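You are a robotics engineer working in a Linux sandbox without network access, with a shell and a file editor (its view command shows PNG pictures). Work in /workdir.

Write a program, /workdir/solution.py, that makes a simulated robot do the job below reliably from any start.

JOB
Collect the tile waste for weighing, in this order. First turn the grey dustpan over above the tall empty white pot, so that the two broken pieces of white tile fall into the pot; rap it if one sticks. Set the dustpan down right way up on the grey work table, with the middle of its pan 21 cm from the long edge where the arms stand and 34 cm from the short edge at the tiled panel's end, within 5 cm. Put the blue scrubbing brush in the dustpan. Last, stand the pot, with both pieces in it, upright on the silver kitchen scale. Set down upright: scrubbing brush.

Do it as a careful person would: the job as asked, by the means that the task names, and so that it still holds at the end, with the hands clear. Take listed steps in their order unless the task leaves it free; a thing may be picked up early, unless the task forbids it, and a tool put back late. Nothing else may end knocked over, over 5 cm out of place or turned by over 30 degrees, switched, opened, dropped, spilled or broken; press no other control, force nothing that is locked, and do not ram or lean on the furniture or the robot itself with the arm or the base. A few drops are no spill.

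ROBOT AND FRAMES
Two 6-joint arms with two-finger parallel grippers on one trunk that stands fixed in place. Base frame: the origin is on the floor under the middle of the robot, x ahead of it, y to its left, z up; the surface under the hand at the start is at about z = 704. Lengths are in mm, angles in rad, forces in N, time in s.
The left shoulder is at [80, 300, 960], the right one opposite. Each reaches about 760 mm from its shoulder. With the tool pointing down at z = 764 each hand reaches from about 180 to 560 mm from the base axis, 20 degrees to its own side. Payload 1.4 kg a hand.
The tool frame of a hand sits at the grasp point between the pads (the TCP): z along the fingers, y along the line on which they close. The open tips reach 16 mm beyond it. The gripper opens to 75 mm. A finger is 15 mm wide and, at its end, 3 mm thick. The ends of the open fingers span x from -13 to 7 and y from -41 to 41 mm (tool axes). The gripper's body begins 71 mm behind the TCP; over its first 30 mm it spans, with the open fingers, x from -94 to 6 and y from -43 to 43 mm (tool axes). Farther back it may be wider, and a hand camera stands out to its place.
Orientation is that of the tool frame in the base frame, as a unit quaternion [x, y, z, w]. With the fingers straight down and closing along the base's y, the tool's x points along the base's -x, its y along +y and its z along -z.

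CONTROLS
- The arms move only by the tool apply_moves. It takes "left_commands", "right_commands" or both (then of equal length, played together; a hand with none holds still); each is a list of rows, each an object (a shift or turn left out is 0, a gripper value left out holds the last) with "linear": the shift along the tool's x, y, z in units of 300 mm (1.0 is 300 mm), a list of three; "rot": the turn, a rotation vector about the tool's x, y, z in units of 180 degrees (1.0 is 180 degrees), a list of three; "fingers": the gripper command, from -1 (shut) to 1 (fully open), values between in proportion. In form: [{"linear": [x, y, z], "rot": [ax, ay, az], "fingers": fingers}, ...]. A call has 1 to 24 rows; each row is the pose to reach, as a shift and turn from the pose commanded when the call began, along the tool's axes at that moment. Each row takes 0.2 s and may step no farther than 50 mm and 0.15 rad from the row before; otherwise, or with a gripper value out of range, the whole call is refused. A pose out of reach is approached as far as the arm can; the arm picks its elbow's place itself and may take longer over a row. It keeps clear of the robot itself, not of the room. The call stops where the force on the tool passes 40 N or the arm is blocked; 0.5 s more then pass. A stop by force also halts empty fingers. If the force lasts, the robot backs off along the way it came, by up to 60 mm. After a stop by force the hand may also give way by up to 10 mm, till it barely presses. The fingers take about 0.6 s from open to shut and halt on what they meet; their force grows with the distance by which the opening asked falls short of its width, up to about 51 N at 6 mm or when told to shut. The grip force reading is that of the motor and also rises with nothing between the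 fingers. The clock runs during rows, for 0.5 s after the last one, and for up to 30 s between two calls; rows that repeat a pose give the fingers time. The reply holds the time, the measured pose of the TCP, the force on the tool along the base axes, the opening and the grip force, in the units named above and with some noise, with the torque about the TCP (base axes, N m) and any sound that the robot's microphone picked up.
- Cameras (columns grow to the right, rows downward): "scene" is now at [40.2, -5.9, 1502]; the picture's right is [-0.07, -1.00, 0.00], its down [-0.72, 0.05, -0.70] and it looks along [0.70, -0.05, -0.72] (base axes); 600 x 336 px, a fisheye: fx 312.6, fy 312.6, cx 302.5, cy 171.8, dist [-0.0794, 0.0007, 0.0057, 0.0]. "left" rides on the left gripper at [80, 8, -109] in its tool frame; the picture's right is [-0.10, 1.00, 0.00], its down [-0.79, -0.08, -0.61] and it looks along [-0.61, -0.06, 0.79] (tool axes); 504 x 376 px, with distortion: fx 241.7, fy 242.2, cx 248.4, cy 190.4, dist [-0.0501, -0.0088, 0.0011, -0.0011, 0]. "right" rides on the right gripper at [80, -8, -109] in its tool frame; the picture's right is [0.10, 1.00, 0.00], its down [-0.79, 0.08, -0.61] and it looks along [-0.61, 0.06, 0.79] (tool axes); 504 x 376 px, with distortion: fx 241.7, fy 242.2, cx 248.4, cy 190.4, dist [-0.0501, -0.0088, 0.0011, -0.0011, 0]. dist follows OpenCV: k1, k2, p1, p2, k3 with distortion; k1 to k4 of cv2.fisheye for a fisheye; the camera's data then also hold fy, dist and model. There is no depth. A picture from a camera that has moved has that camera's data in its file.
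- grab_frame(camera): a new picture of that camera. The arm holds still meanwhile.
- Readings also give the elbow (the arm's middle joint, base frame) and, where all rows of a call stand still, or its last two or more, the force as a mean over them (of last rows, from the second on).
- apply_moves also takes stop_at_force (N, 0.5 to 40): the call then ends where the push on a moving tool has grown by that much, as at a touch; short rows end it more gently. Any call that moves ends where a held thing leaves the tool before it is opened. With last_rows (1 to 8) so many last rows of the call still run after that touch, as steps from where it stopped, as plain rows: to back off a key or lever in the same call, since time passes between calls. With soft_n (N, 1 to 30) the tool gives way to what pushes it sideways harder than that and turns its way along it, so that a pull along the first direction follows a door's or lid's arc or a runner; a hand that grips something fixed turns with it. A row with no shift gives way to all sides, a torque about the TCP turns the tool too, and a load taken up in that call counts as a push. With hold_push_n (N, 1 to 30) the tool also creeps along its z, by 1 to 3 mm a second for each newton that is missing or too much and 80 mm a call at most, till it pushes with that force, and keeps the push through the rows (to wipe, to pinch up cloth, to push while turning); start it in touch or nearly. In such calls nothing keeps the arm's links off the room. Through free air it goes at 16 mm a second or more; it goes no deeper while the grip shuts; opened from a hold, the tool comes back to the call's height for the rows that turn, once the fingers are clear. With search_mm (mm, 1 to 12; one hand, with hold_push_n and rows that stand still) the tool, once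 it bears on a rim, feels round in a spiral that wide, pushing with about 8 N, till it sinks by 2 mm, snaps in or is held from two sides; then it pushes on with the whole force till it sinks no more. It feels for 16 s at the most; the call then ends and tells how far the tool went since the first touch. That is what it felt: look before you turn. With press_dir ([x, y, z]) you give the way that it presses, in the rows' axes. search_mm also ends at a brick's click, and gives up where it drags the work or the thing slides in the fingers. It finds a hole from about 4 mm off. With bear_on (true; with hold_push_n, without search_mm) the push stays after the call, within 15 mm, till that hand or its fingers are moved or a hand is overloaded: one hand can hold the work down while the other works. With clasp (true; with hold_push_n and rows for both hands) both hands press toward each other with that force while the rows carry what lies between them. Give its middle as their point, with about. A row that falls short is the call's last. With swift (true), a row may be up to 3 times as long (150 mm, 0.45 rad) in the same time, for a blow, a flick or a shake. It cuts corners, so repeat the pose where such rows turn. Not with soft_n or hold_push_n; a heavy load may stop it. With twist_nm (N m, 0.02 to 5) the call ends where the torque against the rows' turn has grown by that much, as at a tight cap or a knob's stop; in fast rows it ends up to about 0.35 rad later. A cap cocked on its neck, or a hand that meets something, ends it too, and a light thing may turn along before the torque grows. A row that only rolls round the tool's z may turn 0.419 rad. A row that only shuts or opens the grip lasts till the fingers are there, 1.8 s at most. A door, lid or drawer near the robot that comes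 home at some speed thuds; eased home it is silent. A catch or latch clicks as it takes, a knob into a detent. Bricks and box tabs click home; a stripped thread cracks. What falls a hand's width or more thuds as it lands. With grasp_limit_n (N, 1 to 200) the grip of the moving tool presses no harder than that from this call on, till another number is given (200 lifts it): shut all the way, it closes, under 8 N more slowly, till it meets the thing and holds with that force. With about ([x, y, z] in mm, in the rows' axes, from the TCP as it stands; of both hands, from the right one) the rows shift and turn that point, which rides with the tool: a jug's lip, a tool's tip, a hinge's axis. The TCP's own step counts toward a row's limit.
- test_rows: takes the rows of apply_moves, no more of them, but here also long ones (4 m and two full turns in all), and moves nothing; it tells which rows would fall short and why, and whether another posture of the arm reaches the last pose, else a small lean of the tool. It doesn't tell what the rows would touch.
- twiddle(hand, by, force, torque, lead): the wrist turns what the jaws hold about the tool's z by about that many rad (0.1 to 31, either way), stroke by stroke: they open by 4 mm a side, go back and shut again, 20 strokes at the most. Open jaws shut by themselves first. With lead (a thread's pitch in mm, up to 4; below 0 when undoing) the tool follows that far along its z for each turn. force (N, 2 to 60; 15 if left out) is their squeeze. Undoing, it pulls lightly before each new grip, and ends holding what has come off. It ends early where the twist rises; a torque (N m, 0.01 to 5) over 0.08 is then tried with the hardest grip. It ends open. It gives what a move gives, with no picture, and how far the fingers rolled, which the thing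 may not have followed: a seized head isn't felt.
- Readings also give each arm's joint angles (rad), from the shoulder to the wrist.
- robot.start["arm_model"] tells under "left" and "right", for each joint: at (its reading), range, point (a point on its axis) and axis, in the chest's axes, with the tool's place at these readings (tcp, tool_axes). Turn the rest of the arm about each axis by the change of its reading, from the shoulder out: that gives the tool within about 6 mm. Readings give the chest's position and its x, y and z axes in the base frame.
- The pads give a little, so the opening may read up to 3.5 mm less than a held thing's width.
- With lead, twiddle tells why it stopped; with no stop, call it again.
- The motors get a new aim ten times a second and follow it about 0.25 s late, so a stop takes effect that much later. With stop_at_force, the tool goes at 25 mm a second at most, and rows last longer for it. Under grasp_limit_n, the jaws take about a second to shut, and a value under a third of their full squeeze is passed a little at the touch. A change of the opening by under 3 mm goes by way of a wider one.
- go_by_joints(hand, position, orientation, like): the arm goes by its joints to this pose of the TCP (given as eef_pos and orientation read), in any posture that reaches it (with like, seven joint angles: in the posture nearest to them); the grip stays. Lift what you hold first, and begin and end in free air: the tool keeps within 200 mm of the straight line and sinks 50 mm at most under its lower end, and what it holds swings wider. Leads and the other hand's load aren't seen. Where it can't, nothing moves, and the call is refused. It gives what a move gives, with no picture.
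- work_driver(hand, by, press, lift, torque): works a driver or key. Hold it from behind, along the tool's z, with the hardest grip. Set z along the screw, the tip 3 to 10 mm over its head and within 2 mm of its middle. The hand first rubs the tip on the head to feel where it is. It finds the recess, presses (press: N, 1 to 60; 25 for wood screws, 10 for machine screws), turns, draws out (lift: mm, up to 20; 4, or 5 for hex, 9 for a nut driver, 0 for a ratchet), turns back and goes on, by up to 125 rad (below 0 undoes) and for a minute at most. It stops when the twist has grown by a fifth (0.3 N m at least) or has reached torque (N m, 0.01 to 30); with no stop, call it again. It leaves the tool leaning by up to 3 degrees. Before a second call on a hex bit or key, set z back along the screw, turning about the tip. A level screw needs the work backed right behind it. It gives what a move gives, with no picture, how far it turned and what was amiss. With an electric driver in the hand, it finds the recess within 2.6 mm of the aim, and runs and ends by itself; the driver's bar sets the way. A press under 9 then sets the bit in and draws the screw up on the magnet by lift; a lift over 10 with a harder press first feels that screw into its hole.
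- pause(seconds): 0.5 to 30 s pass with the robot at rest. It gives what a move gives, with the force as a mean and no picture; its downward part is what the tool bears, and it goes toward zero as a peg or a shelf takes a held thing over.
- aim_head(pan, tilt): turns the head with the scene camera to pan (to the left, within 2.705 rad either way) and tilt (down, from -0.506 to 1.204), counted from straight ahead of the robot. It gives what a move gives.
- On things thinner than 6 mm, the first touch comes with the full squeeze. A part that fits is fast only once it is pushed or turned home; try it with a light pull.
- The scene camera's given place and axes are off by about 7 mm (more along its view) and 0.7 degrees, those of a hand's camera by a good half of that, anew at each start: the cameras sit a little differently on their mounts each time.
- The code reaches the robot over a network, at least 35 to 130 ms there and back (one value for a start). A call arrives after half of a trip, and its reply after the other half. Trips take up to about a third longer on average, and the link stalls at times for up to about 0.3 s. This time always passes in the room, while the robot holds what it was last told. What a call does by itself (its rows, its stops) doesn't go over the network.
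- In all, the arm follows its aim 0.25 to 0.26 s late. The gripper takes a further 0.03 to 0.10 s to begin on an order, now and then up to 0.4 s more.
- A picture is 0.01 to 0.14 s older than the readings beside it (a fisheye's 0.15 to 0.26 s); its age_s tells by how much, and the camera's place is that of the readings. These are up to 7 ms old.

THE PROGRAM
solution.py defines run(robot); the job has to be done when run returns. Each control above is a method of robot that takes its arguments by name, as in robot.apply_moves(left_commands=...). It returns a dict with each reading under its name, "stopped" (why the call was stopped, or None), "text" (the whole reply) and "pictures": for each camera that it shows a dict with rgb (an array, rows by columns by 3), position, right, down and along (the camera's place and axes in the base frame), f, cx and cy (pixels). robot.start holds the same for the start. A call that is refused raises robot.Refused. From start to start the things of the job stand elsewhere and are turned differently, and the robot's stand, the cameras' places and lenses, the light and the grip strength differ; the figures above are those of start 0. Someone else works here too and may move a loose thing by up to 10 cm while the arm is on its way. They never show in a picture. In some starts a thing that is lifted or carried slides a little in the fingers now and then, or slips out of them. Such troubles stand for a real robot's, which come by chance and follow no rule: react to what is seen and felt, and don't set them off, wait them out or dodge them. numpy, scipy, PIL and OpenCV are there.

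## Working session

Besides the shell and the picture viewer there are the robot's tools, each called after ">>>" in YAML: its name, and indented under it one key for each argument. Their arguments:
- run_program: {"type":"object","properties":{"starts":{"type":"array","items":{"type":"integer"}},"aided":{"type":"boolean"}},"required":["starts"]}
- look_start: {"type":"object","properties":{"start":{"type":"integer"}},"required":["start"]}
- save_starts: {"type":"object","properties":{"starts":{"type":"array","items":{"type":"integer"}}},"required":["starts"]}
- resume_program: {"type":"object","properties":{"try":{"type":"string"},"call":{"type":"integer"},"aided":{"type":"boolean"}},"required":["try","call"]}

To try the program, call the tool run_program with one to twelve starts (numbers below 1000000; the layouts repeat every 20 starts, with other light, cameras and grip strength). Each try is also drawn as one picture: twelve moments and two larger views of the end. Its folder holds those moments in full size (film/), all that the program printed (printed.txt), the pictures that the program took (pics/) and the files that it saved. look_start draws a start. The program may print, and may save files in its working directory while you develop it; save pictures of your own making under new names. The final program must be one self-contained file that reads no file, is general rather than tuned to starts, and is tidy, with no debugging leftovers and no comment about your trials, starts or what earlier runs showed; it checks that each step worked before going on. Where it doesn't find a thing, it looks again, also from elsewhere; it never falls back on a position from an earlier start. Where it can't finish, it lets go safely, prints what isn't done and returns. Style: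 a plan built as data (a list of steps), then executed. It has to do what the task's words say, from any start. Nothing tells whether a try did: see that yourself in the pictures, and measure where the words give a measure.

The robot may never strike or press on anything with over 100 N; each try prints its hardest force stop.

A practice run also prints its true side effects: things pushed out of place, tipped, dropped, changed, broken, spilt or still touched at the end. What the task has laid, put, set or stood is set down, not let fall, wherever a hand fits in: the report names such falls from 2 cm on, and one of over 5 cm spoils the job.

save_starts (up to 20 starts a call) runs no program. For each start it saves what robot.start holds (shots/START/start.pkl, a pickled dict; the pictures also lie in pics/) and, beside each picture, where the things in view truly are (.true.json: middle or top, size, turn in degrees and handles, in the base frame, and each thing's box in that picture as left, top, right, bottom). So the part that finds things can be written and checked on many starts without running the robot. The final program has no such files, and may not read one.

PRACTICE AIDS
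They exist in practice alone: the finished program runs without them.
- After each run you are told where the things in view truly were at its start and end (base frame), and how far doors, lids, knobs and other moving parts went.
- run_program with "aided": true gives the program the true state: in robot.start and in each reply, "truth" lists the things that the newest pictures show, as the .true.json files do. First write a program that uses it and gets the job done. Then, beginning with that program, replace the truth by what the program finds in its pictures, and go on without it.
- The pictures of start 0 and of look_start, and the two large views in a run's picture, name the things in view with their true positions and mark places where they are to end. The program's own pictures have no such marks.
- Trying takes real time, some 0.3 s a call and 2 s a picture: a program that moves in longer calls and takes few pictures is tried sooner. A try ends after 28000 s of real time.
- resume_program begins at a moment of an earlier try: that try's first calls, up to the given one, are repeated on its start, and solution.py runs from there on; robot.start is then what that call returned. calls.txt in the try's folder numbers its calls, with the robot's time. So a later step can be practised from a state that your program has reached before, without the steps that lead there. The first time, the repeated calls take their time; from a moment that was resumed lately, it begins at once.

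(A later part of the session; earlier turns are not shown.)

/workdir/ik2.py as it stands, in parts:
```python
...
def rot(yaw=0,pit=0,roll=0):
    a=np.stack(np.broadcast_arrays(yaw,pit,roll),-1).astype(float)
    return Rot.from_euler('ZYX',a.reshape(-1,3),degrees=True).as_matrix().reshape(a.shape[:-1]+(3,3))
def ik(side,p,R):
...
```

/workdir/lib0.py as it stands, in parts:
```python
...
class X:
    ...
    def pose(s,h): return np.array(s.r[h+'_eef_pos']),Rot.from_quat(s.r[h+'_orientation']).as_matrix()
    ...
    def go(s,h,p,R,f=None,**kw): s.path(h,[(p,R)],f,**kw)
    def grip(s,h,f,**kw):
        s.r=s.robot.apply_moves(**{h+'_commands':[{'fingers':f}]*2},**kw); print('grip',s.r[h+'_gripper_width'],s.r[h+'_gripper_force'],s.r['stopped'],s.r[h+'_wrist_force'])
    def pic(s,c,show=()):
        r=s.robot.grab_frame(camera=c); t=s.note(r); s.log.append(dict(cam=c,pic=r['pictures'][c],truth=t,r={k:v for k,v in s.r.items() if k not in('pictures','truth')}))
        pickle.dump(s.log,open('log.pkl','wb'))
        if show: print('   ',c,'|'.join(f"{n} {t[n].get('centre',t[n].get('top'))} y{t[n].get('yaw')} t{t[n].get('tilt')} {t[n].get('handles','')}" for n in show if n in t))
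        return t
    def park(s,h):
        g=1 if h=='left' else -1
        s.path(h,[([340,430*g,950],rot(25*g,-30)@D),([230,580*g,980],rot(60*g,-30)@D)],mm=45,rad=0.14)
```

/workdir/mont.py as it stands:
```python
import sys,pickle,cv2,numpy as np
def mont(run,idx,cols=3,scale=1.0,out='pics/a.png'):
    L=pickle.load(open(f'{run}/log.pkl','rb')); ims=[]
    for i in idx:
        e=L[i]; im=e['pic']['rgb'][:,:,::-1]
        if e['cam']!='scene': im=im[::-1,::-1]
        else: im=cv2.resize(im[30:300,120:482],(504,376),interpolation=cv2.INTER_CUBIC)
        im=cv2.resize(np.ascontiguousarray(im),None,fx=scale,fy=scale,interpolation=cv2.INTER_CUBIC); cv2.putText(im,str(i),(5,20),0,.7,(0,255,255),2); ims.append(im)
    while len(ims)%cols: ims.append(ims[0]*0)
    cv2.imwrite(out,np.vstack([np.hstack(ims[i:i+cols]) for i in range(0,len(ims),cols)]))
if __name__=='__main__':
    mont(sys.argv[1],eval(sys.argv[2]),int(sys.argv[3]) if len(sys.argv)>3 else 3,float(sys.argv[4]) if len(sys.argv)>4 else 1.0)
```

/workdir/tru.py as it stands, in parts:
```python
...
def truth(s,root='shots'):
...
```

View /workdir/pics/a.png

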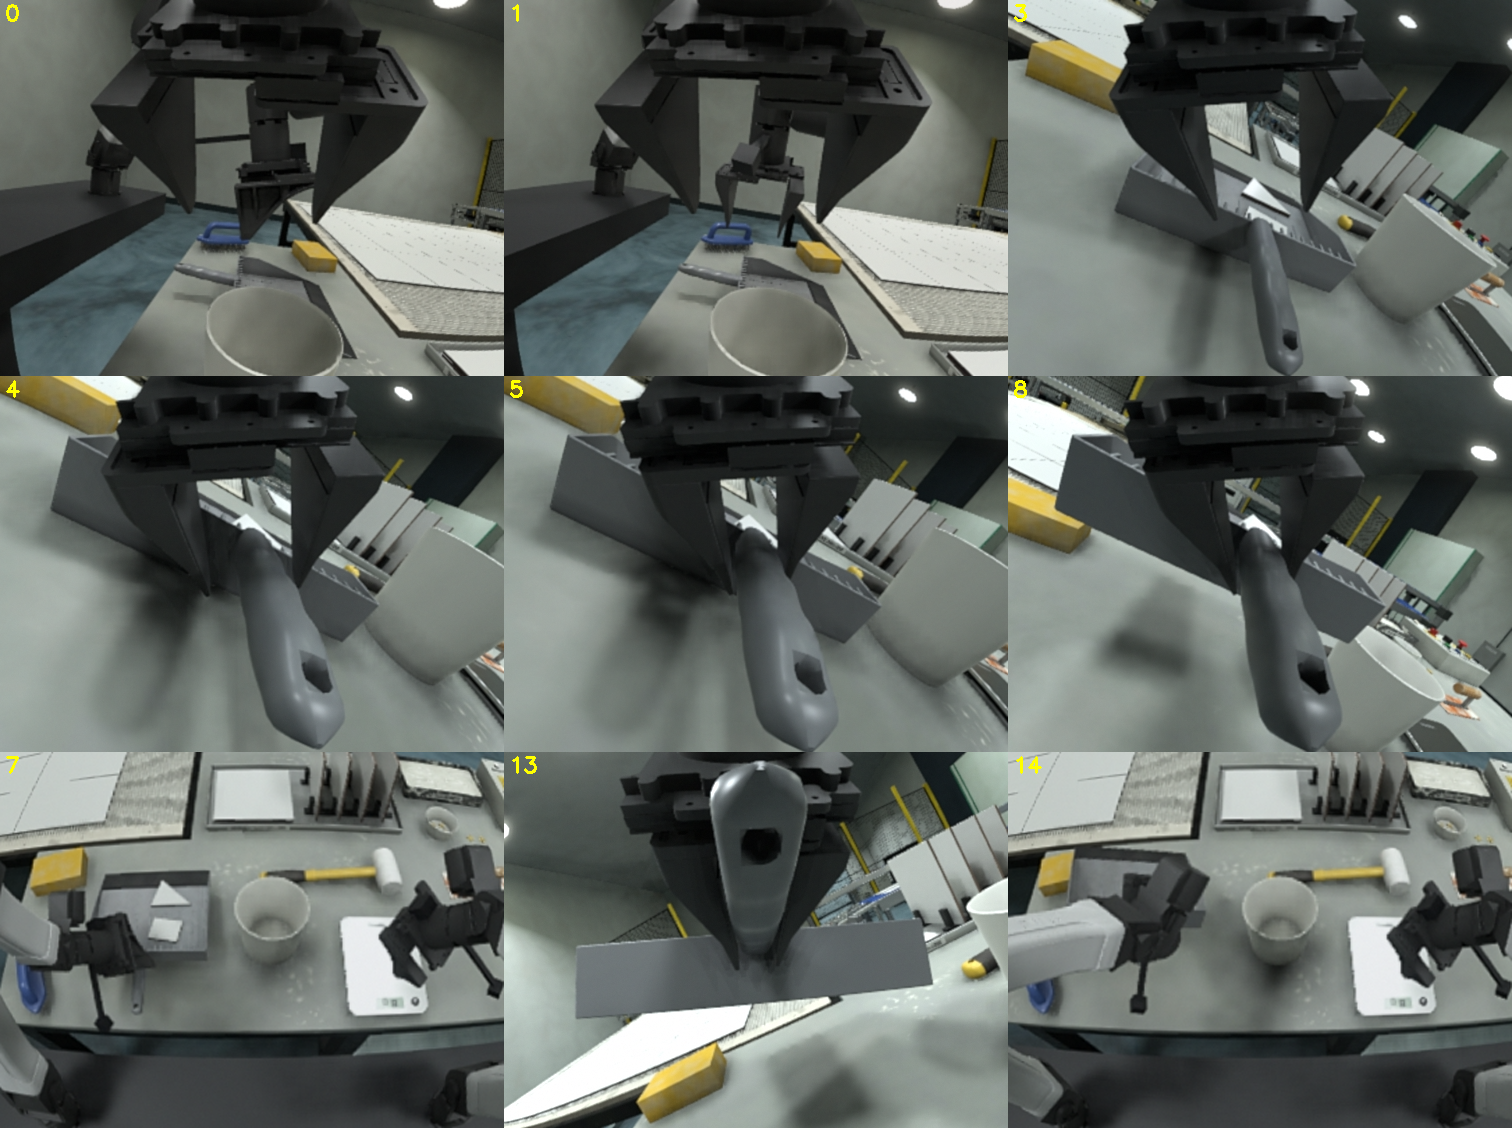

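```bash
cd /workdir; cat > s4.py <<'E'
from ik2 import *
G=np.array([-108,0,47.])
ys=np.arange(-180,180,5)
def tip(az,t): 
    a=np.radians(az); return Rot.from_rotvec(np.radians(t)*np.array([-np.sin(a),np.cos(a),0])).as_matrix()
for r in [490,590,680]:
  for al in [-40,-10,15]:
    for az in [-60,-100,-120,-140,-160]:
     line=''
     for t in [45,70,90,105,120,135]:
      Rp=rot(ys,0,0)@tip(az,t)
      P=np.array([-55,-110,46]) if az<-90 else np.array([110,-115,10])
      p=np.array([60+r,300,(860 if t>80 else 885) if az<-90 else 840+max(0,t-90)])+Rp@(G-P)
      q,m=ik(1,p,Rp@rot(0,al,0)@D)
      ok=ys[m>0.05]
      line+='%11s'%('-' if not len(ok) else '%d(%.2f)'%(ys[m.argmax()],m.max()))
     print('r %d al %d az %d'%(r,al,az),'\t',line)
E
python3 s4.py
```

```text
r 490 al -40 az -60 	   -35(0.95)  -40(0.85)  -50(0.57)  -50(0.27)          -          -
r 490 al -40 az -100 	   -40(0.97)  -65(0.70)          -          -          -          -
r 490 al -40 az -120 	   -40(0.90)  -70(0.29)          -          -          -          -
r 490 al -40 az -140 	   -40(0.69)          -          -          -          -          -
r 490 al -40 az -160 	   -35(0.53)          -          -          -          -          -
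r 490 al -10 az -60 	   -55(0.78)  -60(0.64)  -60(0.25)          -          -          -
r 490 al -10 az -100 	   -35(1.15)  -40(0.86) -120(0.28)          -          -          -
r 490 al -10 az -120 	   -35(1.16)  -70(0.88)  -95(0.10)          -          -          -
r 490 al -10 az -140 	   -40(1.20)  -55(0.77)          -          -          -          -
r 490 al -10 az -160 	   -25(1.09)  -40(0.65)          -          -          -          -
r 490 al 15 az -60 	   -65(0.69)  -70(0.35) -180(0.27)          -          -          -
r 490 al 15 az -100 	   -60(0.97)  -60(0.86) -135(0.50)          -          -          -
r 490 al 15 az -120 	   -55(1.05)  -45(1.02) -105(0.67)          -          -          -
r 490 al 15 az -140 	   -35(1.04)  -55(1.13)  -75(0.73) -100(0.28)          -          -
r 490 al 15 az -160 	    -5(1.10)  -35(1.15)  -50(0.76)  -70(0.37)          -          -
r 590 al -40 az -60 	   -40(0.89)  -40(0.86)  -45(0.57)  -45(0.22)          -          -
r 590 al -40 az -100 	   -15(1.27)  -10(0.83)  -85(0.21)          -          -          -
r 590 al -40 az -120 	   -35(1.09)  -65(0.50)          -          -          -          -
r 590 al -40 az -140 	   -35(0.87)  -65(0.18)          -          -          -          -
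r 590 al -40 az -160 	   -30(0.69)  -50(0.06)          -          -          -          -
r 590 al -10 az -60 	   -60(0.64)  -60(0.61)  -55(0.23) -145(0.19)          -          -
r 590 al -10 az -100 	   -40(0.81)  -40(0.93) -110(0.52)          -          -          -
r 590 al -10 az -120 	   -20(1.15)  -20(0.97)  -95(0.45)          -          -          -
r 590 al -10 az -140 	   -15(1.35)  -50(0.92)  -80(0.39)  -80(0.07)          -          -
r 590 al -10 az -160 	   -10(1.39)  -35(0.82)  -60(0.39)  -55(0.06)          -          -
r 590 al 15 az -60 	   -85(0.30)  -70(0.37)  175(0.32) -180(0.16)          -          -
r 590 al 15 az -100 	           -  -60(0.88)  -55(0.63) -135(0.14)          -          -
r 590 al 15 az -120 	           -  -50(1.10) -100(0.84) -120(0.43) -125(0.10)          -
r 590 al 15 az -140 	    -5(0.50)  -35(1.31)  -70(0.92)  -85(0.55)  -95(0.22)          -
r 590 al 15 az -160 	     5(0.82)  -10(1.37)  -45(0.92)  -60(0.60)  -65(0.30)          -
r 680 al -40 az -60 	   -30(0.64)  -40(0.83)  -40(0.53)  -40(0.24) -135(0.18)          -
r 680 al -40 az -100 	   -10(0.91)  -15(0.94)  -80(0.52)  -90(0.06)          -          -
r 680 al -40 az -120 	   -20(1.18)  -55(0.75)  -65(0.21)          -          -          -
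r 680 al -40 az -140 	   -30(1.01)  -45(0.48)          -          -          -          -
r 680 al -40 az -160 	   -25(0.91)  -35(0.32)          -          -          -          -
r 680 al -10 az -60 	           -  -55(0.60)  -55(0.24) -155(0.33)          -          -
r 680 al -10 az -100 	           -  -45(0.88) -105(0.69) -115(0.33)          -          -
r 680 al -10 az -120 	           -  -30(1.15)  -80(0.69)  -85(0.30)          -          -
r 680 al -10 az -140 	     0(0.76)  -35(1.04)  -60(0.63)  -60(0.30)  -50(0.09)          -
r 680 al -10 az -160 	    20(1.05)  -25(0.98)  -35(0.51)  -30(0.21)          -          -
r 680 al 15 az -60 	           -  -70(0.39) -160(0.10) -160(0.40) -160(0.08)          -
r 680 al 15 az -100 	           -  -90(0.49)  -55(0.71) -135(0.53) -130(0.18) -125(0.06)
r 680 al 15 az -120 	           -  -50(0.46)  -75(0.96) -100(0.66) -100(0.33)  -95(0.14)
r 680 al 15 az -140 	           -  -15(0.67)  -45(0.99)  -65(0.72)  -70(0.43)  -60(0.10)
r 680 al 15 az -160 	           -   10(0.92)  -20(0.97)  -35(0.70)  -40(0.42)  -30(0.20)
```

```bash
cd /workdir; cat > s5.py <<'E'
from ik2 import *
G=np.array([-108,0,47.])
def tip(az,t): 
    a=np.radians(az); return Rot.from_rotvec(np.radians(t)*np.array([-np.sin(a),np.cos(a),0])).as_matrix()
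ys=np.arange(-100,30,4)
for al in [-35,-45,-55]:
 for r in [450,520,600,680,750]:
  line=''
  for H in [850,900,950,1000]:
    best=(0,)
    for t in range(90,170,5):
      for az in range(-100,0,10):
        Rp=rot(ys,0,0)@tip(az,t)
        P=np.array([100,-122,12])
        p=np.array([60+r,300,H])+Rp@(G-P)
        q,m=ik(1,p,Rp@rot(0,al,0)@D)
        if m.max()>0.05 and (t,m.max())>best[:2]: best=(t,round(float(m.max()),2),az,int(ys[m.argmax()]))
    line+='%26s'%str(best)
  print(al,r,line)
print('grasp margins')
for al in [-35,-40,-45,-50,-55,-60]:
    print(al,[round(float(ik(1,np.array([x,y,749.]),rot(0,al,0)@D)[1]),2) for x,y in [(340,100),(372,256),(345,250),(345,150),(472,15),(472,235),(280,200),(550,0)]])
E
python3 s5.py
```

```text
-35 450      (115, 0.12, -30, -92)     (115, 0.12, -30, -92)     (115, 0.12, -30, -92)     (120, 0.15, -70, -92)
-35 520     (115, 0.14, -20, -100)    (115, 0.14, -20, -100)     (115, 0.17, -70, -96)     (120, 0.16, -70, -96)
-35 600      (115, 0.12, -30, -80)     (115, 0.12, -30, -80)    (115, 0.17, -70, -100)     (120, 0.2, -70, -100)
-35 680     (115, 0.06, -70, -100)    (115, 0.13, -70, -100)    (120, 0.16, -70, -100)     (125, 0.13, -70, -96)
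-35 750     (120, 0.08, -70, -100)     (120, 0.15, -90, -88)    (125, 0.14, -70, -100)      (130, 0.1, -70, -96)
-45 450     (125, 0.11, -20, -100)    (125, 0.11, -20, -100)      (125, 0.1, -30, -92)      (125, 0.1, -30, -92)
-45 520     (125, 0.13, -20, -100)    (125, 0.13, -20, -100)    (125, 0.13, -20, -100)    (125, 0.13, -20, -100)
-45 600      (125, 0.08, -30, -76)     (125, 0.06, -20, -96)     (120, 0.15, -40, -64)     (125, 0.13, -70, -96)
-45 680      (115, 0.15, -50, -48)    (120, 0.11, -70, -100)     (125, 0.09, -70, -96)     (130, 0.06, -70, -96)
-45 750     (120, 0.17, -80, -100)    (125, 0.12, -70, -100)    (130, 0.09, -70, -100)    (130, 0.15, -70, -100)
-55 450     (135, 0.11, -20, -100)    (135, 0.11, -20, -100)     (135, 0.09, -30, -92)     (135, 0.09, -30, -92)
-55 520     (135, 0.12, -20, -100)    (135, 0.12, -20, -100)    (135, 0.12, -20, -100)    (135, 0.12, -20, -100)
-55 600      (135, 0.09, -30, -76)     (135, 0.09, -30, -76)     (130, 0.13, -30, -80)     (130, 0.05, -70, -92)
-55 680      (120, 0.26, -50, -44)    (125, 0.07, -70, -100)    (125, 0.07, -70, -100)    (130, 0.15, -70, -100)
-55 750      (120, 0.14, -80, -96)    (130, 0.07, -70, -100)    (135, 0.06, -70, -100)    (135, 0.13, -70, -100)
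grasp margins
-35 [0.66, 0.44, 0.34, 0.52, 1.17, 0.89, 0.19, 0.87]
-40 [0.59, 0.36, 0.26, 0.46, 1.11, 0.81, 0.12, 0.99]
-45 [0.53, 0.29, 0.19, 0.39, 1.05, 0.73, 0.06, 1.03]
-50 [0.48, 0.23, 0.13, 0.34, 0.99, 0.66, 0.01, 1.05]
-55 [0.44, 0.18, 0.09, 0.29, 0.94, 0.6, -0.02, 1.0]
-60 [0.4, -0.04, -0.19, 0.26, 0.88, 0.41, -0.19, 0.96]
```

```bash
cd /workdir; sed -e '1,3d' -e '/^def rot/,/^    return Rot/d' ik2.py >> lib0.py; cat > e.py <<'E'
def run(robot):
    s=X(robot); S=('dustpan','tri','quad','mixing pot')
    s.r=robot.aim_head(pan=0,tilt=1.1); s.park('right'); s.pic('scene',S)
    o=np.array(s.truth['dustpan top']['top']); o[2]=704
    pot=np.array(s.truth['mixing pot']['centre']); pot[2]=834
    G=np.array([-108,0,40.]); Rg=rot(0,-45)@D
    s.go('left',o+G+[-30,0,90],rot(0,-15)@D,0.5); s.pic('left')
    s.go('left',o+G+[-20,0,45],Rg); s.pic('left')
    s.go('left',o+G,Rg,mm=15); s.pic('left')
    s.grip('left',-1); s.pic('left',S)
    p,R=s.pose('left'); G=p-o; Rg=R
    s.go('left',p+[10,0,50],rot(0,-12)@R,mm=10); s.pic('left',S)
    s.go('left',p+[0,0,160],rot(0,-10)@R,mm=20); s.pic('left',S)
    P=np.array([115,-118,12.])
    keys=[(-8,0,50),(-3,30,40),(3,60,35),(15,72,15),(22,75,5),(28,77,0),(35,80,-3),(40,95,5),(45,110,10),(48,125,15)]
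    def poses(y): return [(pot+[0,0,h]+rot(y,th,ph)@(G-P),rot(y,th,ph)@Rg) for th,ph,h in keys]
    az=np.degrees(np.arctan2(pot[1]-300,pot[0]-60))
    for y in np.arange(-60,10,10): print(y,[round(float(ik(1,p,R)[1]),2) for p,R in poses(az+y)])
    y=max(np.arange(-60,10,2),key=lambda y:min(ik(1,p,R)[1] for p,R in poses(az+y)[:-1]))
    for k,(p,R) in enumerate(poses(az+y)):
        s.go('left',p,R,rad=0.1 if k<1 else 0.05 if k<3 else 0.03); s.pic('scene',S)
        if k in (2,5,9): s.pic('left',S)
E
cat lib0.py e.py > solution.py
```

```text
(no output)
```

>>> run_program:
  starts: [0]
  aided: true

```text
start 0: the program ran to its end; ended at 38 s after 38 calls; force stops 0; side effects: dustpan tipped; dustpan is still touched; picture: runs/006_start0/film.png
truly, at the start (base frame, mm): dustpan middle [442.0, 205.0, 736.0], turned 0.0 degrees; mixing pot middle [442.0, -35.0, 769.0], turned -3.0 degrees; broken tile piece middle [550.0, 162.0, 714.0], turned -90.0 degrees; broken tile piece middle [462.0, 170.0, 711.0], turned -90.0 degrees; work table front strip top [380.0, -20.0, 704.0], turned -90.0 degrees; scrubbing brush middle [342.0, 474.0, 746.0], turned -160.0 degrees; dustpan top [480.0, 205.0, 709.0], turned 0.0 degrees; kitchen scale pan top [398.0, -265.0, 722.0], turned -90.0 degrees; kitchen scale middle [380.0, -265.0, 713.0], turned -90.0 degrees; kitchen scale tare button middle [294.0, -320.0, 723.0], slid to -0.0 (shut 0.0, open 2.0); rubber mallet middle [600.0, -175.0, 733.0], turned -87.0 degrees; tiling sponge middle [630.0, 475.0, 727.0]; notched spreader middle [600.0, -574.0, 739.0], turned -86.0 degrees; suction lifter middle [380.0, -690.0, 760.0], turned -90.0 degrees
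truly, at the end (base frame, mm): dustpan middle [368.0, -52.0, 1022.0], turned -28.0 degrees; mixing pot middle [406.0, -73.0, 769.0], turned 10.0 degrees; scrubbing brush middle [342.0, 474.0, 746.0], turned -160.0 degrees; kitchen scale pan top [398.0, -265.0, 722.0], turned -90.0 degrees; lifter lever middle [359.0, -690.0, 766.0], turned to 48.0 degrees (shut 48.0, open 0.0); suction lifter middle [380.0, -690.0, 760.0], turned -90.0 degrees; grout float middle [380.0, -870.0, 739.0], turned -98.0 degrees; kitchen scale middle [380.0, -265.0, 713.0], turned -90.0 degrees
truly, parts that move: kitchen scale tare button slides from 0 (shut) to 2 (open) mm: -0 at the start, -0 to -0 on the way, -0 at the end; lifter lever turns from 48 (shut) to 0 (open) degrees: 48 at the start, 48 to 48 on the way, 48 at the end
0] y-120.0 t66 |mixing pot [406.0, -73.0, 769.0] y10.0 t0 
    left dustpan [383.0, 115.0, 979.0] y-35.0 t66 [[280.0, 169.0, 1009.0]]|tri [564.0, -26.0, 708.0] y5.0 t180 |quad [398.0, 86.0, 880.0] y-120.0 t66 |mixing pot [406.0, -73.0, 769.0] y10.0 t0 
left to [ 323.   109.9 1024. ] err [ 2.2 -2.3  7.2] [-1.5 -0.4 -0.5] None t 25.3 F [0.7, 7.7, -4.8] [0.0, 0.32, -0.12] w 21.5 []
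    scene dustpan [387.0, 75.0, 1004.0] y-33.0 t79 [[284.0, 121.0, 1047.0]]|tri [564.0, -26.0, 708.0] y5.0 t180 |quad [402.0, 71.0, 901.0] y-151.0 t78 |mixing pot [406.0, -73.0, 769.0] y10.0 t0 
left to [ 333.8   88.8 1035.9] err [0.7 0.1 1.3] [-0.5  0.4  0.2] None t 27.2 F [-0.3, 5.3, -2.7] [0.03, 0.34, -0.02] w 21.5 []
    scene dustpan [394.0, 60.0, 1003.0] y-31.0 t84 [[295.0, 99.0, 1057.0]]|tri [564.0, -26.0, 708.0] y5.0 t180 |quad [445.0, 42.0, 874.0] y174.0 t84 |mixing pot [406.0, -73.0, 769.0] y10.0 t0 
left to [ 345.3   70.1 1047.1] err [-0.7  0.4  2.4] [-0.6 -0.3  0.3] None t 28.7 F [-0.6, 4.8, -4.7] [-0.02, 0.18, 0.05] w 21.5 []
    scene dustpan [402.0, 44.0, 1011.0] y-29.0 t88 [[306.0, 79.0, 1073.0]]|tri [564.0, -26.0, 708.0] y5.0 t180 |mixing pot [406.0, -73.0, 769.0] y10.0 t0 
    left dustpan [402.0, 44.0, 1011.0] y-29.0 t88 [[306.0, 79.0, 1073.0]]|mixing pot [406.0, -73.0, 769.0] y10.0 t0 
left to [ 359.    46.  1059.8] err [-0.4 -0.1  4.5] [-0.4 -0.4  0.1] None t 30.6 F [-1.7, 7.3, -5.2] [0.05, 0.14, 0.02] w 21.5 []
    scene dustpan [413.0, 22.0, 1020.0] y-28.0 t93 [[320.0, 51.0, 1090.0]]|mixing pot [406.0, -73.0, 769.0] y10.0 t0 
left to [ 347.5   12.6 1072.7] err [ 4.3 -0.9  1.1] [-0.1  0.5 -0. ] None t 33.3 F [0.1, -0.1, 0.8] [0.01, 0.3, -0.07] w 21.5 []
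    scene dustpan [406.0, -11.0, 1027.0] y-27.0 t105 [[313.0, 18.0, 1097.0]]|quad [577.0, -101.0, 729.0] y-7.0 t35 |mixing pot [406.0, -73.0, 769.0] y10.0 t0 
left to [ 334.1  -15.  1075.8] err [ 2.1 -4.3 -8.4] [ 2.2 -0.4 -0.4] None t 35.9 F [0.3, -4.7, -2.6] [0.08, 0.24, -0.06] w 21.5 []
    scene dustpan [390.0, -41.0, 1017.0] y-26.0 t118 [[297.0, -11.0, 1086.0]]|quad [577.0, -101.0, 729.0] y-7.0 t35 |mixing pot [406.0, -73.0, 769.0] y10.0 t0 
left to [ 314.4  -29.2 1071.4] err [-0.9  1.8  1.6] [-0.1 -0.7  1.2] None t 38.3 F [0.7, -3.4, -0.7] [0.14, 0.28, -0.02] w 21.5 []
    scene dustpan [368.0, -52.0, 1022.0] y-28.0 t126 [[274.0, -16.0, 1087.0]]|mixing pot [406.0, -73.0, 769.0] y10.0 t0 
    left dustpan [368.0, -52.0, 1022.0] y-28.0 t126 [[274.0, -15.0, 1087.0]]|mixing pot [406.0, -73.0, 769.0] y10.0 t0
```

```bash
cd /workdir; R=$(ls -d runs/* | tail -1); cut -c1-200 $R/printed.txt | sed -n '6,32p'; python3 mont.py $R "[1,3,6,7,9,10,13,14,16,17,18,19]" 4 0.9
```

```text
grip 22.1 51.0 None [-1.2, 1.6, 4.3]
    left dustpan [442.0, 208.0, 736.0] y-1.0 t0 [[324.0, 209.0, 753.0]]|tri [549.0, 164.0, 714.0] y-91.0 t4 |quad [462.0, 172.0, 711.0] y-91.0 t0 |mixing pot [442.0, -35.0, 769.0] y-3.0 t0 
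left to [378.9 205.1 792.9] err [-21.5   7.4 -24.1] [ 2.4  6.6 -0.8] None t 12.0 F [2.9, -0.3, -7.8] [-0.02, 0.38, -0.06] w 22.0 []
    left dustpan [430.0, 217.0, 758.0] y-1.0 t5 [[312.0, 217.0, 781.0]]|tri [536.0, 175.0, 727.0] y-91.0 t4 |quad [449.0, 184.0, 730.0] y-91.0 t5 |mixing pot [442.0, -35.0, 769.0] y-3.0 t0 
left to [368.9 205.1 902.9] err [-13.2   5.1  -6.4] [ 0.6  0.  -0.6] None t 14.2 F [2.1, 1.7, -8.7] [-0.08, 0.18, 0.0] w 21.5 []
    left dustpan [426.0, 215.0, 881.0] y0.0 t6 [[310.0, 214.0, 910.0]]|tri [531.0, 174.0, 846.0] y-90.0 t3 |quad [444.0, 181.0, 853.0] y-90.0 t6 |mixing pot [442.0, -35.0, 769.0] y-3.0 t0 
-60 [-0.45, 0.32, 0.31, 0.16, 0.08, 0.02, -0.06, -0.26, -0.48, -0.71]
-50 [0.14, 0.54, 0.48, 0.31, 0.23, 0.17, 0.1, -0.11, -0.35, -0.57]
-40 [0.63, 0.74, 0.55, 0.45, 0.38, 0.33, 0.26, 0.03, -0.22, -0.47]
-30 [0.67, 0.77, 0.43, 0.5, 0.54, 0.5, 0.44, 0.19, -0.09, -0.36]
-20 [0.75, 0.58, 0.38, 0.53, 0.68, 0.71, 0.67, 0.39, 0.08, -0.24]
-10 [0.59, 0.45, 0.43, 0.65, 0.63, 0.63, 0.63, 0.53, 0.31, -0.08]
0 [0.35, 0.41, 0.53, 0.44, 0.47, 0.5, 0.52, 0.41, 0.36, 0.18]
left to [374.2 212.3 879.2] err [ 4.2 -1.3 10.5] [-0.4 -1.5  3. ] None t 16.9 F [-1.9, 0.2, -3.5] [0.2, 0.2, 0.06] w 21.5 []
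    scene dustpan [430.0, 164.0, 872.0] y-44.0 t7 [[346.0, 244.0, 904.0]]|tri [476.0, 61.0, 836.0] y-134.0 t3 |quad [418.0, 127.0, 845.0] y-134.0 t7 |mixing pot [406.0, -73.0, 769.0] y10.0 t0 
left to [351.  194.3 944.4] err [-2.3  4.  -6.6] [ 0.4  0.5 -1.7] None t 19.8 F [5.1, -1.6, -2.5] [0.05, 0.15, 0.05] w 21.5 []
    scene dustpan [402.0, 157.0, 914.0] y-41.0 t33 [[312.0, 225.0, 954.0]]|tri [501.0, -25.0, 753.0] y46.0 t96 |quad [386.0, 93.0, 842.0] y-139.0 t33 |mixing pot [406.0, -73.0, 769.0] y10.0 t0 
left to [319.1 150.6 996.4] err [ 2.2 -0.1  2.2] [ 1.3 -1.8 -1.7] None t 22.6 F [0.3, 2.9, -2.0] [0.16, 0.36, -0.04] w 21.5 []
    scene dustpan [383.0, 115.0, 979.0] y-35.0 t66 [[280.0, 169.0, 1009.0]]|tri [564.0, -26.0, 708.0] y5.0 t180 |quad [398.0, 86.0, 880.0] y-120.0 t66 |mixing pot [406.0, -73.0, 769.0] y10.0 t0 
    left dustpan [383.0, 115.0, 979.0] y-35.0 t66 [[280.0, 169.0, 1009.0]]|tri [564.0, -26.0, 708.0] y5.0 t180 |quad [398.0, 86.0, 880.0] y-120.0 t66 |mixing pot [406.0, -73.0, 769.0] y10.0 t0 
left to [ 323.   109.9 1024. ] err [ 2.2 -2.3  7.2] [-1.5 -0.4 -0.5] None t 25.3 F [0.7, 7.7, -4.8] [0.0, 0.32, -0.12] w 21.5 []
    scene dustpan [387.0, 75.0, 1004.0] y-33.0 t79 [[284.0, 121.0, 1047.0]]|tri [564.0, -26.0, 708.0] y5.0 t180 |quad [402.0, 71.0, 901.0] y-151.0 t78 |mixing pot [406.0, -73.0, 769.0] y10.0 t0 
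left to [ 333.8   88.8 1035.9] err [0.7 0.1 1.3] [-0.5  0.4  0.2] None t 27.2 F [-0.3, 5.3, -2.7] [0.03, 0.34, -0.02] w 21.5 []
    scene dustpan [394.0, 60.0, 1003.0] y-31.0 t84 [[295.0, 99.0, 1057.0]]|tri [564.0, -26.0, 708.0] y5.0 t180 |quad [445.0, 42.0, 874.0] y174.0 t84 |mixing pot [406.0, -73.0, 769.0] y10.0 t0 
left to [ 345.3   70.1 1047.1] err [-0.7  0.4  2.4] [-0.6 -0.3  0.3] None t 28.7 F [-0.6, 4.8, -4.7] [-0.02, 0.18, 0.05] w 21.5 []
    scene dustpan [402.0, 44.0, 1011.0] y-29.0 t88 [[306.0, 79.0, 1073.0]]|tri [564.0, -26.0, 708.0] y5.0 t180 |mixing pot [406.0, -73.0, 769.0] y10.0 t0 
    left dustpan [402.0, 44.0, 1011.0] y-29.0 t88 [[306.0, 79.0, 1073.0]]|mixing pot [406.0, -73.0, 769.0] y10.0 t0 
```

View /workdir/pics/a.png

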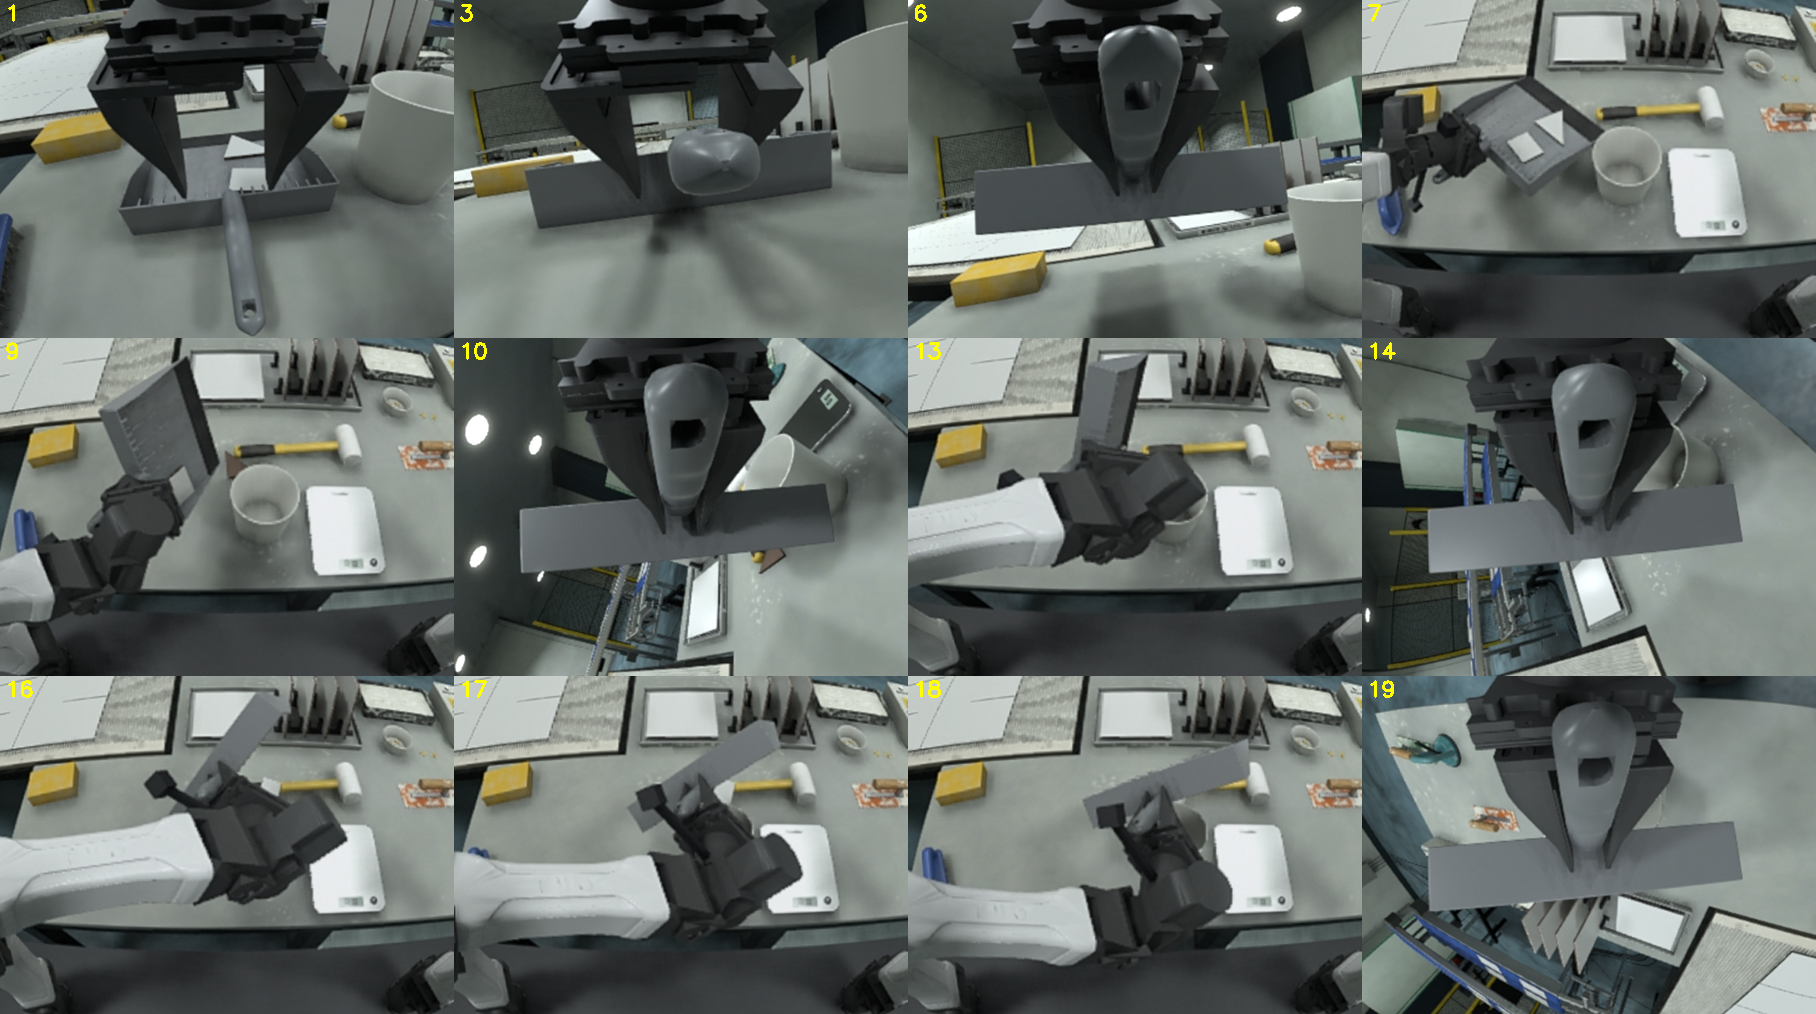

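```bash
cd /workdir; cat >> lib0.py <<'E'
from scipy.optimize import least_squares
def pan_true(t,guess):
    c=np.array(t['centre']);h=np.array(t['handles'][0])
    def res(v):
        R=Rot.from_rotvec(v).as_matrix()@guess
        return np.r_[R@[-118,0,17]-(h-c),2*(np.degrees(np.arccos(np.clip(R[2,2],-1,1)))-t['tilt']),v*3]
    R=Rot.from_rotvec(least_squares(res,np.full(3,1e-3)).x).as_matrix()@guess
    return (c+h)/2-R@[-97,0,40.5],R
def eul(R): return Rot.from_matrix(R).as_euler('ZYX',degrees=True)
E
cat > e.py <<'E'
def run(robot):
    s=X(robot); S=('dustpan',)
    s.r=robot.aim_head(pan=0,tilt=1.1); s.park('right'); s.pic('scene',S)
    for al,gx,gz in [(-45,-108,47),(-45,-108,40),(-45,-108,32),(-30,-108,47),(-30,-108,38),(-30,-108,30),(-45,-125,47),(-45,-102,52)]:
        o,Rp=pan_true(s.truth['dustpan'],np.eye(3)); Rp=rot(eul(Rp)[0]); o[2]=704
        G=np.array([gx,0,gz]); Rg=Rp@rot(0,al)@D
        s.go('left',o+Rp@(G+[-10,0,45]),Rg,0.3)
        s.go('left',o+Rp@G,Rg,mm=15)
        s.grip('left',-1); s.pic('left')
        p,R=s.pose('left'); o0,R0=pan_true(s.truth['dustpan'],Rp)
        s.go('left',p+[15,0,70],rot(0,-12)@R,mm=10); s.pic('left')
        p1,R1=s.pose('left'); o1,Rq=pan_true(s.truth['dustpan'],Rp)
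        s.r=robot.pause(seconds=8); s.pic('left')
        p2,R2=s.pose('left'); o2,Rr=pan_true(s.truth['dustpan'],Rp)
        print('RES',al,gx,gz,'grasp at',R0.T@(p-o0),'tool in pan',eul(R0.T@R@D),'lifted',eul(Rq.T@R1@D),Rq.T@(p1-o1),'later',eul(Rr.T@R2@D),s.r['left_gripper_width'])
        s.go('left',p+[-15,0,-20],rot(0,5)@R,mm=10)
        s.go('left',p,R,mm=10)
        s.grip('left',0.3); s.go('left',p+[-10,0,45],R); s.pic('left')
E
cat lib0.py e.py > solution.py
```

```text
(no output)
```

>>> run_program:
  starts: [0,3]
  aided: true

```text
start 0: the program ran to its end; ended at 166 s after 107 calls; force stops 0; side effects: none; picture: runs/007_start0/film.png
truly, at the start (base frame, mm): dustpan middle [442.0, 205.0, 736.0], turned 0.0 degrees; mixing pot middle [442.0, -35.0, 769.0], turned -3.0 degrees; broken tile piece middle [550.0, 162.0, 714.0], turned -90.0 degrees; broken tile piece middle [462.0, 170.0, 711.0], turned -90.0 degrees; work table front strip top [380.0, -20.0, 704.0], turned -90.0 degrees; scrubbing brush middle [342.0, 474.0, 746.0], turned -160.0 degrees; dustpan top [480.0, 205.0, 709.0], turned 0.0 degrees; kitchen scale pan top [398.0, -265.0, 722.0], turned -90.0 degrees; kitchen scale middle [380.0, -265.0, 713.0], turned -90.0 degrees; kitchen scale tare button middle [294.0, -320.0, 723.0], slid to -0.0 (shut 0.0, open 2.0); rubber mallet middle [600.0, -175.0, 733.0], turned -87.0 degrees; tiling sponge middle [630.0, 475.0, 727.0]; notched spreader middle [600.0, -574.0, 739.0], turned -86.0 degrees; suction lifter middle [380.0, -690.0, 760.0], turned -90.0 degrees
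truly, at the end (base frame, mm): dustpan middle [499.0, 186.0, 736.0], turned 3.0 degrees; mixing pot middle [442.0, -35.0, 769.0], turned -3.0 degrees; broken tile piece middle [609.0, 150.0, 714.0], turned -87.0 degrees; broken tile piece middle [522.0, 153.0, 711.0], turned -87.0 degrees; work table front strip top [380.0, -20.0, 704.0], turned -90.0 degrees; scrubbing brush middle [342.0, 474.0, 746.0], turned -160.0 degrees; kitchen scale pan top [398.0, -265.0, 722.0], turned -90.0 degrees; lifter lever middle [359.0, -690.0, 766.0], turned to 48.0 degrees (shut 48.0, open 0.0); suction lifter middle [380.0, -690.0, 760.0], turned -90.0 degrees; tiling sponge middle [630.0, 475.0, 727.0]; grout float middle [380.0, -870.0, 739.0], turned -98.0 degrees
truly, parts that move: kitchen scale tare button slides from 0 (shut) to 2 (open) mm: -0 at the start, -0 to -0 on the way, -0 at the end; lifter lever turns from 48 (shut) to 0 (open) degrees: 48 at the start, 48 to 48 on the way, 48 at the end
  0.7] [-106.2   -4.7   28.5] later [ -1.5 -51.2   0.9] 21.4
left to [394.1 187.4 714.4] err [21.1 -3.1 20. ] [-0.3 -5.1  0.2] None t 121.7 F [-3.9, 0.2, 4.1] [0.03, -0.13, 0.0] w 21.5 []
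left to [409.1 187.4 734.4] err [ 6.2 -3.   0.2] [-0.4 -0.6  0.1] None t 122.5 F [1.5, -2.5, 4.4] [0.24, 0.06, 0.04] w 21.5 []
grip 48.6 0.1 None [-0.5, 0.6, -0.1]
left to [399.1 187.4 779.4] err [-4.6  4.3 -7.5] [ 0.3  1.6 -0. ] None t 125.1 F [4.4, -1.3, -2.5] [-0.01, -0.12, -0.02] w 48.6 []
left to [388.  186.7 796. ] err [-2.6  0.3 -1.5] [0.1 1.  0.1] None t 126.6 F [3.2, -0.5, -3.2] [0.01, 0.03, -0.08] w 48.6 []
left to [398.  187.1 751. ] err [-0.8  0.6  4.2] [-0.1 -0.4  0.2] None t 128.0 F [-2.3, -0.3, 2.8] [0.0, 0.08, 0.07] w 48.6 []
grip 22.0 50.7 None [-1.4, 0.7, 2.8]
left to [414.2 185.  825.4] err [-22.2   7.  -27.9] [ 2.9  6.7 -1.3] None t 131.5 F [3.9, -0.4, -5.0] [-0.04, 0.5, -0.05] w 21.9 []
RES -45 -125 47 grasp at [-124.4   -3.8   51.4] tool in pan [  1.6 -45.7  -1.5] lifted [  2.7 -48.1  -3.7] [-123.9   -4.9   54.3] later [  2.6 -48.1  -3.8] 21.9
left to [384.2 185.  735.4] err [24.6 -6.4 25.5] [-1.  -5.9  0.8] None t 142.3 F [-2.5, 0.3, 2.2] [0.11, -0.06, 0.0] w 21.9 []
left to [399.2 185.  755.4] err [ 8.  -4.8  3.5] [-1.  -1.1  0.4] None t 143.4 F [-0.8, -1.4, -1.9] [0.01, -0.17, 0.11] w 21.9 []
grip 48.6 0.0 None [-0.2, -0.9, 0.6]
left to [389.2 185.  800.4] err [ 1.6  0.3 -3. ] [-0.4  0.1  0.1] None t 145.6 F [3.1, -0.5, -2.9] [-0.09, -0.06, 0.01] w 48.6 []
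left to [419.  184.2 801. ] err [-3.3 -1.4  3.5] [-0.2 -0.4 -0.3] None t 146.6 F [-3.1, 1.6, 1.7] [-0.05, -0.07, -0.02] w 48.6 []
left to [429.  184.7 756. ] err [-2.7  2.9 -1.8] [0.7 0.6 0.1] None t 148.0 F [-2.0, 1.1, 2.2] [0.03, 0.06, 0.1] w 48.6 []
grip 21.8 50.7 None [-2.5, 0.8, 2.3]
left to [443.8 184.4 825.6] err [-21.2   8.4 -29.9] [ 2.6  6.8 -1.2] None t 151.5 F [2.6, -0.1, -6.4] [-0.07, 0.33, 0.0] w 21.8 []
RES -45 -102 52 grasp at [-103.3   -3.4   51.6] tool in pan [  1.3 -44.6  -0.3] lifted [  0.6 -45.9  -1.6] [-102.7   -4.7   54.4] later [  1.1 -45.9  -1.5] 21.8
left to [413.8 184.4 735.6] err [22.4 -8.2 24.2] [-1.6 -5.4  0.7] None t 162.3 F [-0.3, -0.3, -1.6] [-0.1, -0.07, -0.12] w 21.8 []
left to [428.8 184.4 755.6] err [ 5.5 -4.3  2.5] [-1.4 -0.8  0.2] None t 163.2 F [-2.5, 0.0, 2.6] [-0.23, -0.32, -0.04] w 21.8 []
grip 48.8 0.1 None [1.0, 0.1, -0.1]
left to [418.8 184.4 800.6] err [ 2.3  2.  -2. ] [-0.1 -0.6  0.1] None t 165.4 F [2.3, -0.2, -3.3] [-0.07, -0.04, -0.03] w 48.8 []

start 3: the program ran to its end; ended at 165 s after 107 calls; force stops 0; side effects: none; picture: runs/007_start3/film.png
truly, at the start (base frame, mm): dustpan middle [542.0, 15.0, 736.0], turned 0.0 degrees; mixing pot middle [500.0, -222.0, 769.0], turned 32.0 degrees; broken tile piece middle [650.0, -28.0, 714.0], turned -90.0 degrees; broken tile piece middle [562.0, -20.0, 711.0], turned -90.0 degrees; work table front strip top [480.0, -120.0, 704.0], turned -90.0 degrees; scrubbing brush middle [478.0, 392.0, 746.0], turned -26.0 degrees; dustpan top [580.0, 15.0, 709.0], turned 0.0 degrees; kitchen scale pan top [498.0, -455.0, 722.0], turned -90.0 degrees; kitchen scale middle [480.0, -455.0, 713.0], turned -90.0 degrees; kitchen scale tare button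 middle [394.0, -510.0, 723.0], slid to -0.0 (shut 0.0, open 2.0); tiling sponge middle [730.0, 375.0, 727.0]; rubber mallet middle [700.0, -365.0, 733.0], turned -87.0 degrees
truly, at the end (base frame, mm): dustpan middle [562.0, 75.0, 736.0], turned 16.0 degrees; mixing pot middle [500.0, -222.0, 769.0], turned 32.0 degrees; broken tile piece middle [667.0, 45.0, 712.0], turned -75.0 degrees; work table front strip top [480.0, -120.0, 704.0], turned -90.0 degrees; scrubbing brush middle [478.0, 392.0, 746.0], turned -26.0 degrees; kitchen scale pan top [498.0, -455.0, 722.0], turned -90.0 degrees; kitchen scale tare button middle [394.0, -510.0, 723.0], slid to -0.0 (shut 0.0, open 2.0); kitchen scale middle [480.0, -455.0, 713.0], turned -90.0 degrees; lifter lever middle [459.0, -790.0, 766.0], turned to 48.0 degrees (shut 48.0, open 0.0); tiling sponge middle [730.0, 375.0, 727.0]; suction lifter middle [480.0, -790.0, 760.0], turned -90.0 degrees
truly, parts that move: kitchen scale tare button slides from 0 (shut) to 2 (open) mm: -0 at the start, -0 to -0 on the way, -0 at the end; lifter lever turns from 48 (shut) to 0 (open) degrees: 48 at the start, 48 to 48 on the way, 48 at the end
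 -47.9   0.9] [-108.   -10.6   33. ] later [ -3.3 -48.1   1. ] 21.0
left to [476.6  37.5 717.8] err [17.1 -4.  23. ] [ 0.2 -5.   0.5] None t 122.1 F [-6.9, 5.2, 0.9] [0.1, -0.21, 0.08] w 21.0 []
left to [491.6  37.5 737.8] err [ 1.6 -2.2  0.7] [-0.2  0.6  0.1] None t 122.9 F [0.2, -1.0, 1.4] [0.42, -0.01, 0.15] w 21.0 []
grip 49.2 0.1 None [2.3, -1.5, -0.2]
left to [481.6  37.5 782.8] err [ 2.2  0.1 -5.7] [-0.8  0.4 -0.3] None t 125.1 F [4.0, -3.7, -2.8] [-0.01, 0.01, -0.05] w 49.2 []
left to [465.6  40.  796. ] err [-2.5  2.7 -1.4] [0.8 0.9 0. ] None t 126.4 F [4.8, -5.0, -1.8] [0.02, 0.1, -0.07] w 49.2 []
left to [475.3  42.4 751. ] err [ 0.8 -3.4 11.9] [-0.7 -1.5  0.1] None t 127.8 F [-2.3, 0.9, 2.4] [-0.01, 0.06, 0.03] w 49.2 []
grip 21.9 51.7 None [-1.2, 1.8, 2.1]
left to [491.1  39.8 833.2] err [-16.9   8.5 -37.1] [ 1.9  6.5 -0.6] None t 131.3 F [5.1, -5.2, -6.0] [-0.02, 0.47, 0.04] w 21.6 []
RES -45 -125 47 grasp at [-125.7   -8.7   59.2] tool in pan [ -0.9 -46.3   0.1] lifted [  0.1 -47.2  -0.8] [-125.3   -9.    62.8] later [ -1.3 -47.6   0.9] 21.6
left to [461.1  39.8 743.2] err [15.2 -3.3 27.2] [-0.3 -5.   0.9] None t 142.0 F [-6.2, 4.0, 1.9] [0.21, -0.11, 0.04] w 21.6 []
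left to [476.1  39.8 763.2] err [ 3.  -2.7  3.4] [ 0.  -0.5  0.6] None t 142.7 F [-0.4, -1.0, 1.7] [0.41, -0.08, 0.09] w 21.6 []
grip 48.8 0.2 None [-0.2, -1.1, 0.3]
left to [466.1  39.8 808.2] err [ 3.8  0.7 -6. ] [-0.8  0.1  0.6] None t 144.9 F [2.3, -1.3, -1.8] [-0.03, -0.06, 0.03] w 48.8 []
left to [490.   48.2 801. ] err [-0.3 -2.   9.1] [-0.4 -1.1 -0.1] None t 145.9 F [-4.4, 2.9, 2.1] [-0.01, -0.08, 0.04] w 48.8 []
left to [499.7  50.7 756. ] err [-4.4  1.8 -0.5] [0.3 0.6 0.2] None t 147.3 F [-2.3, 1.6, 2.2] [0.08, 0.03, 0.06] w 48.8 []
grip 21.4 51.4 None [-1.7, 0.0, 2.1]
left to [511.6  51.  826.6] err [-17.7  10.7 -37. ] [ 2.2  6.4 -1.2] None t 151.4 F [7.1, -4.9, -7.0] [-0.11, 0.44, 0.03] w 21.4 []
RES -45 -102 52 grasp at [-105.9   -7.9   52.6] tool in pan [ -2.1 -44.4   1. ] lifted [  0.2 -45.   -2.1] [-105.2   -8.4   57.4] later [  0.2 -45.   -2.1] 21.4
left to [481.6  51.  736.6] err [14.3 -4.5 25.3] [-0.4 -4.   0.9] None t 162.1 F [-4.6, 4.4, 1.3] [0.22, 0.03, 0.05] w 21.4 []
left to [496.6  51.  756.6] err [ 1.4 -2.1  1.3] [-0.2 -0.   0.2] None t 162.8 F [-1.1, -1.5, 0.4] [0.25, 0.1, 0.01] w 21.4 []
grip 48.7 0.0 None [-0.5, 0.2, 0.1]
left to [486.6  51.  801.6] err [ 6.  -1.1 -2. ] [-1.2 -1.3  0.3] None t 165.0 F [4.9, -2.4, -2.0] [-0.06, -0.02, 0.01] w 48.7 []
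```

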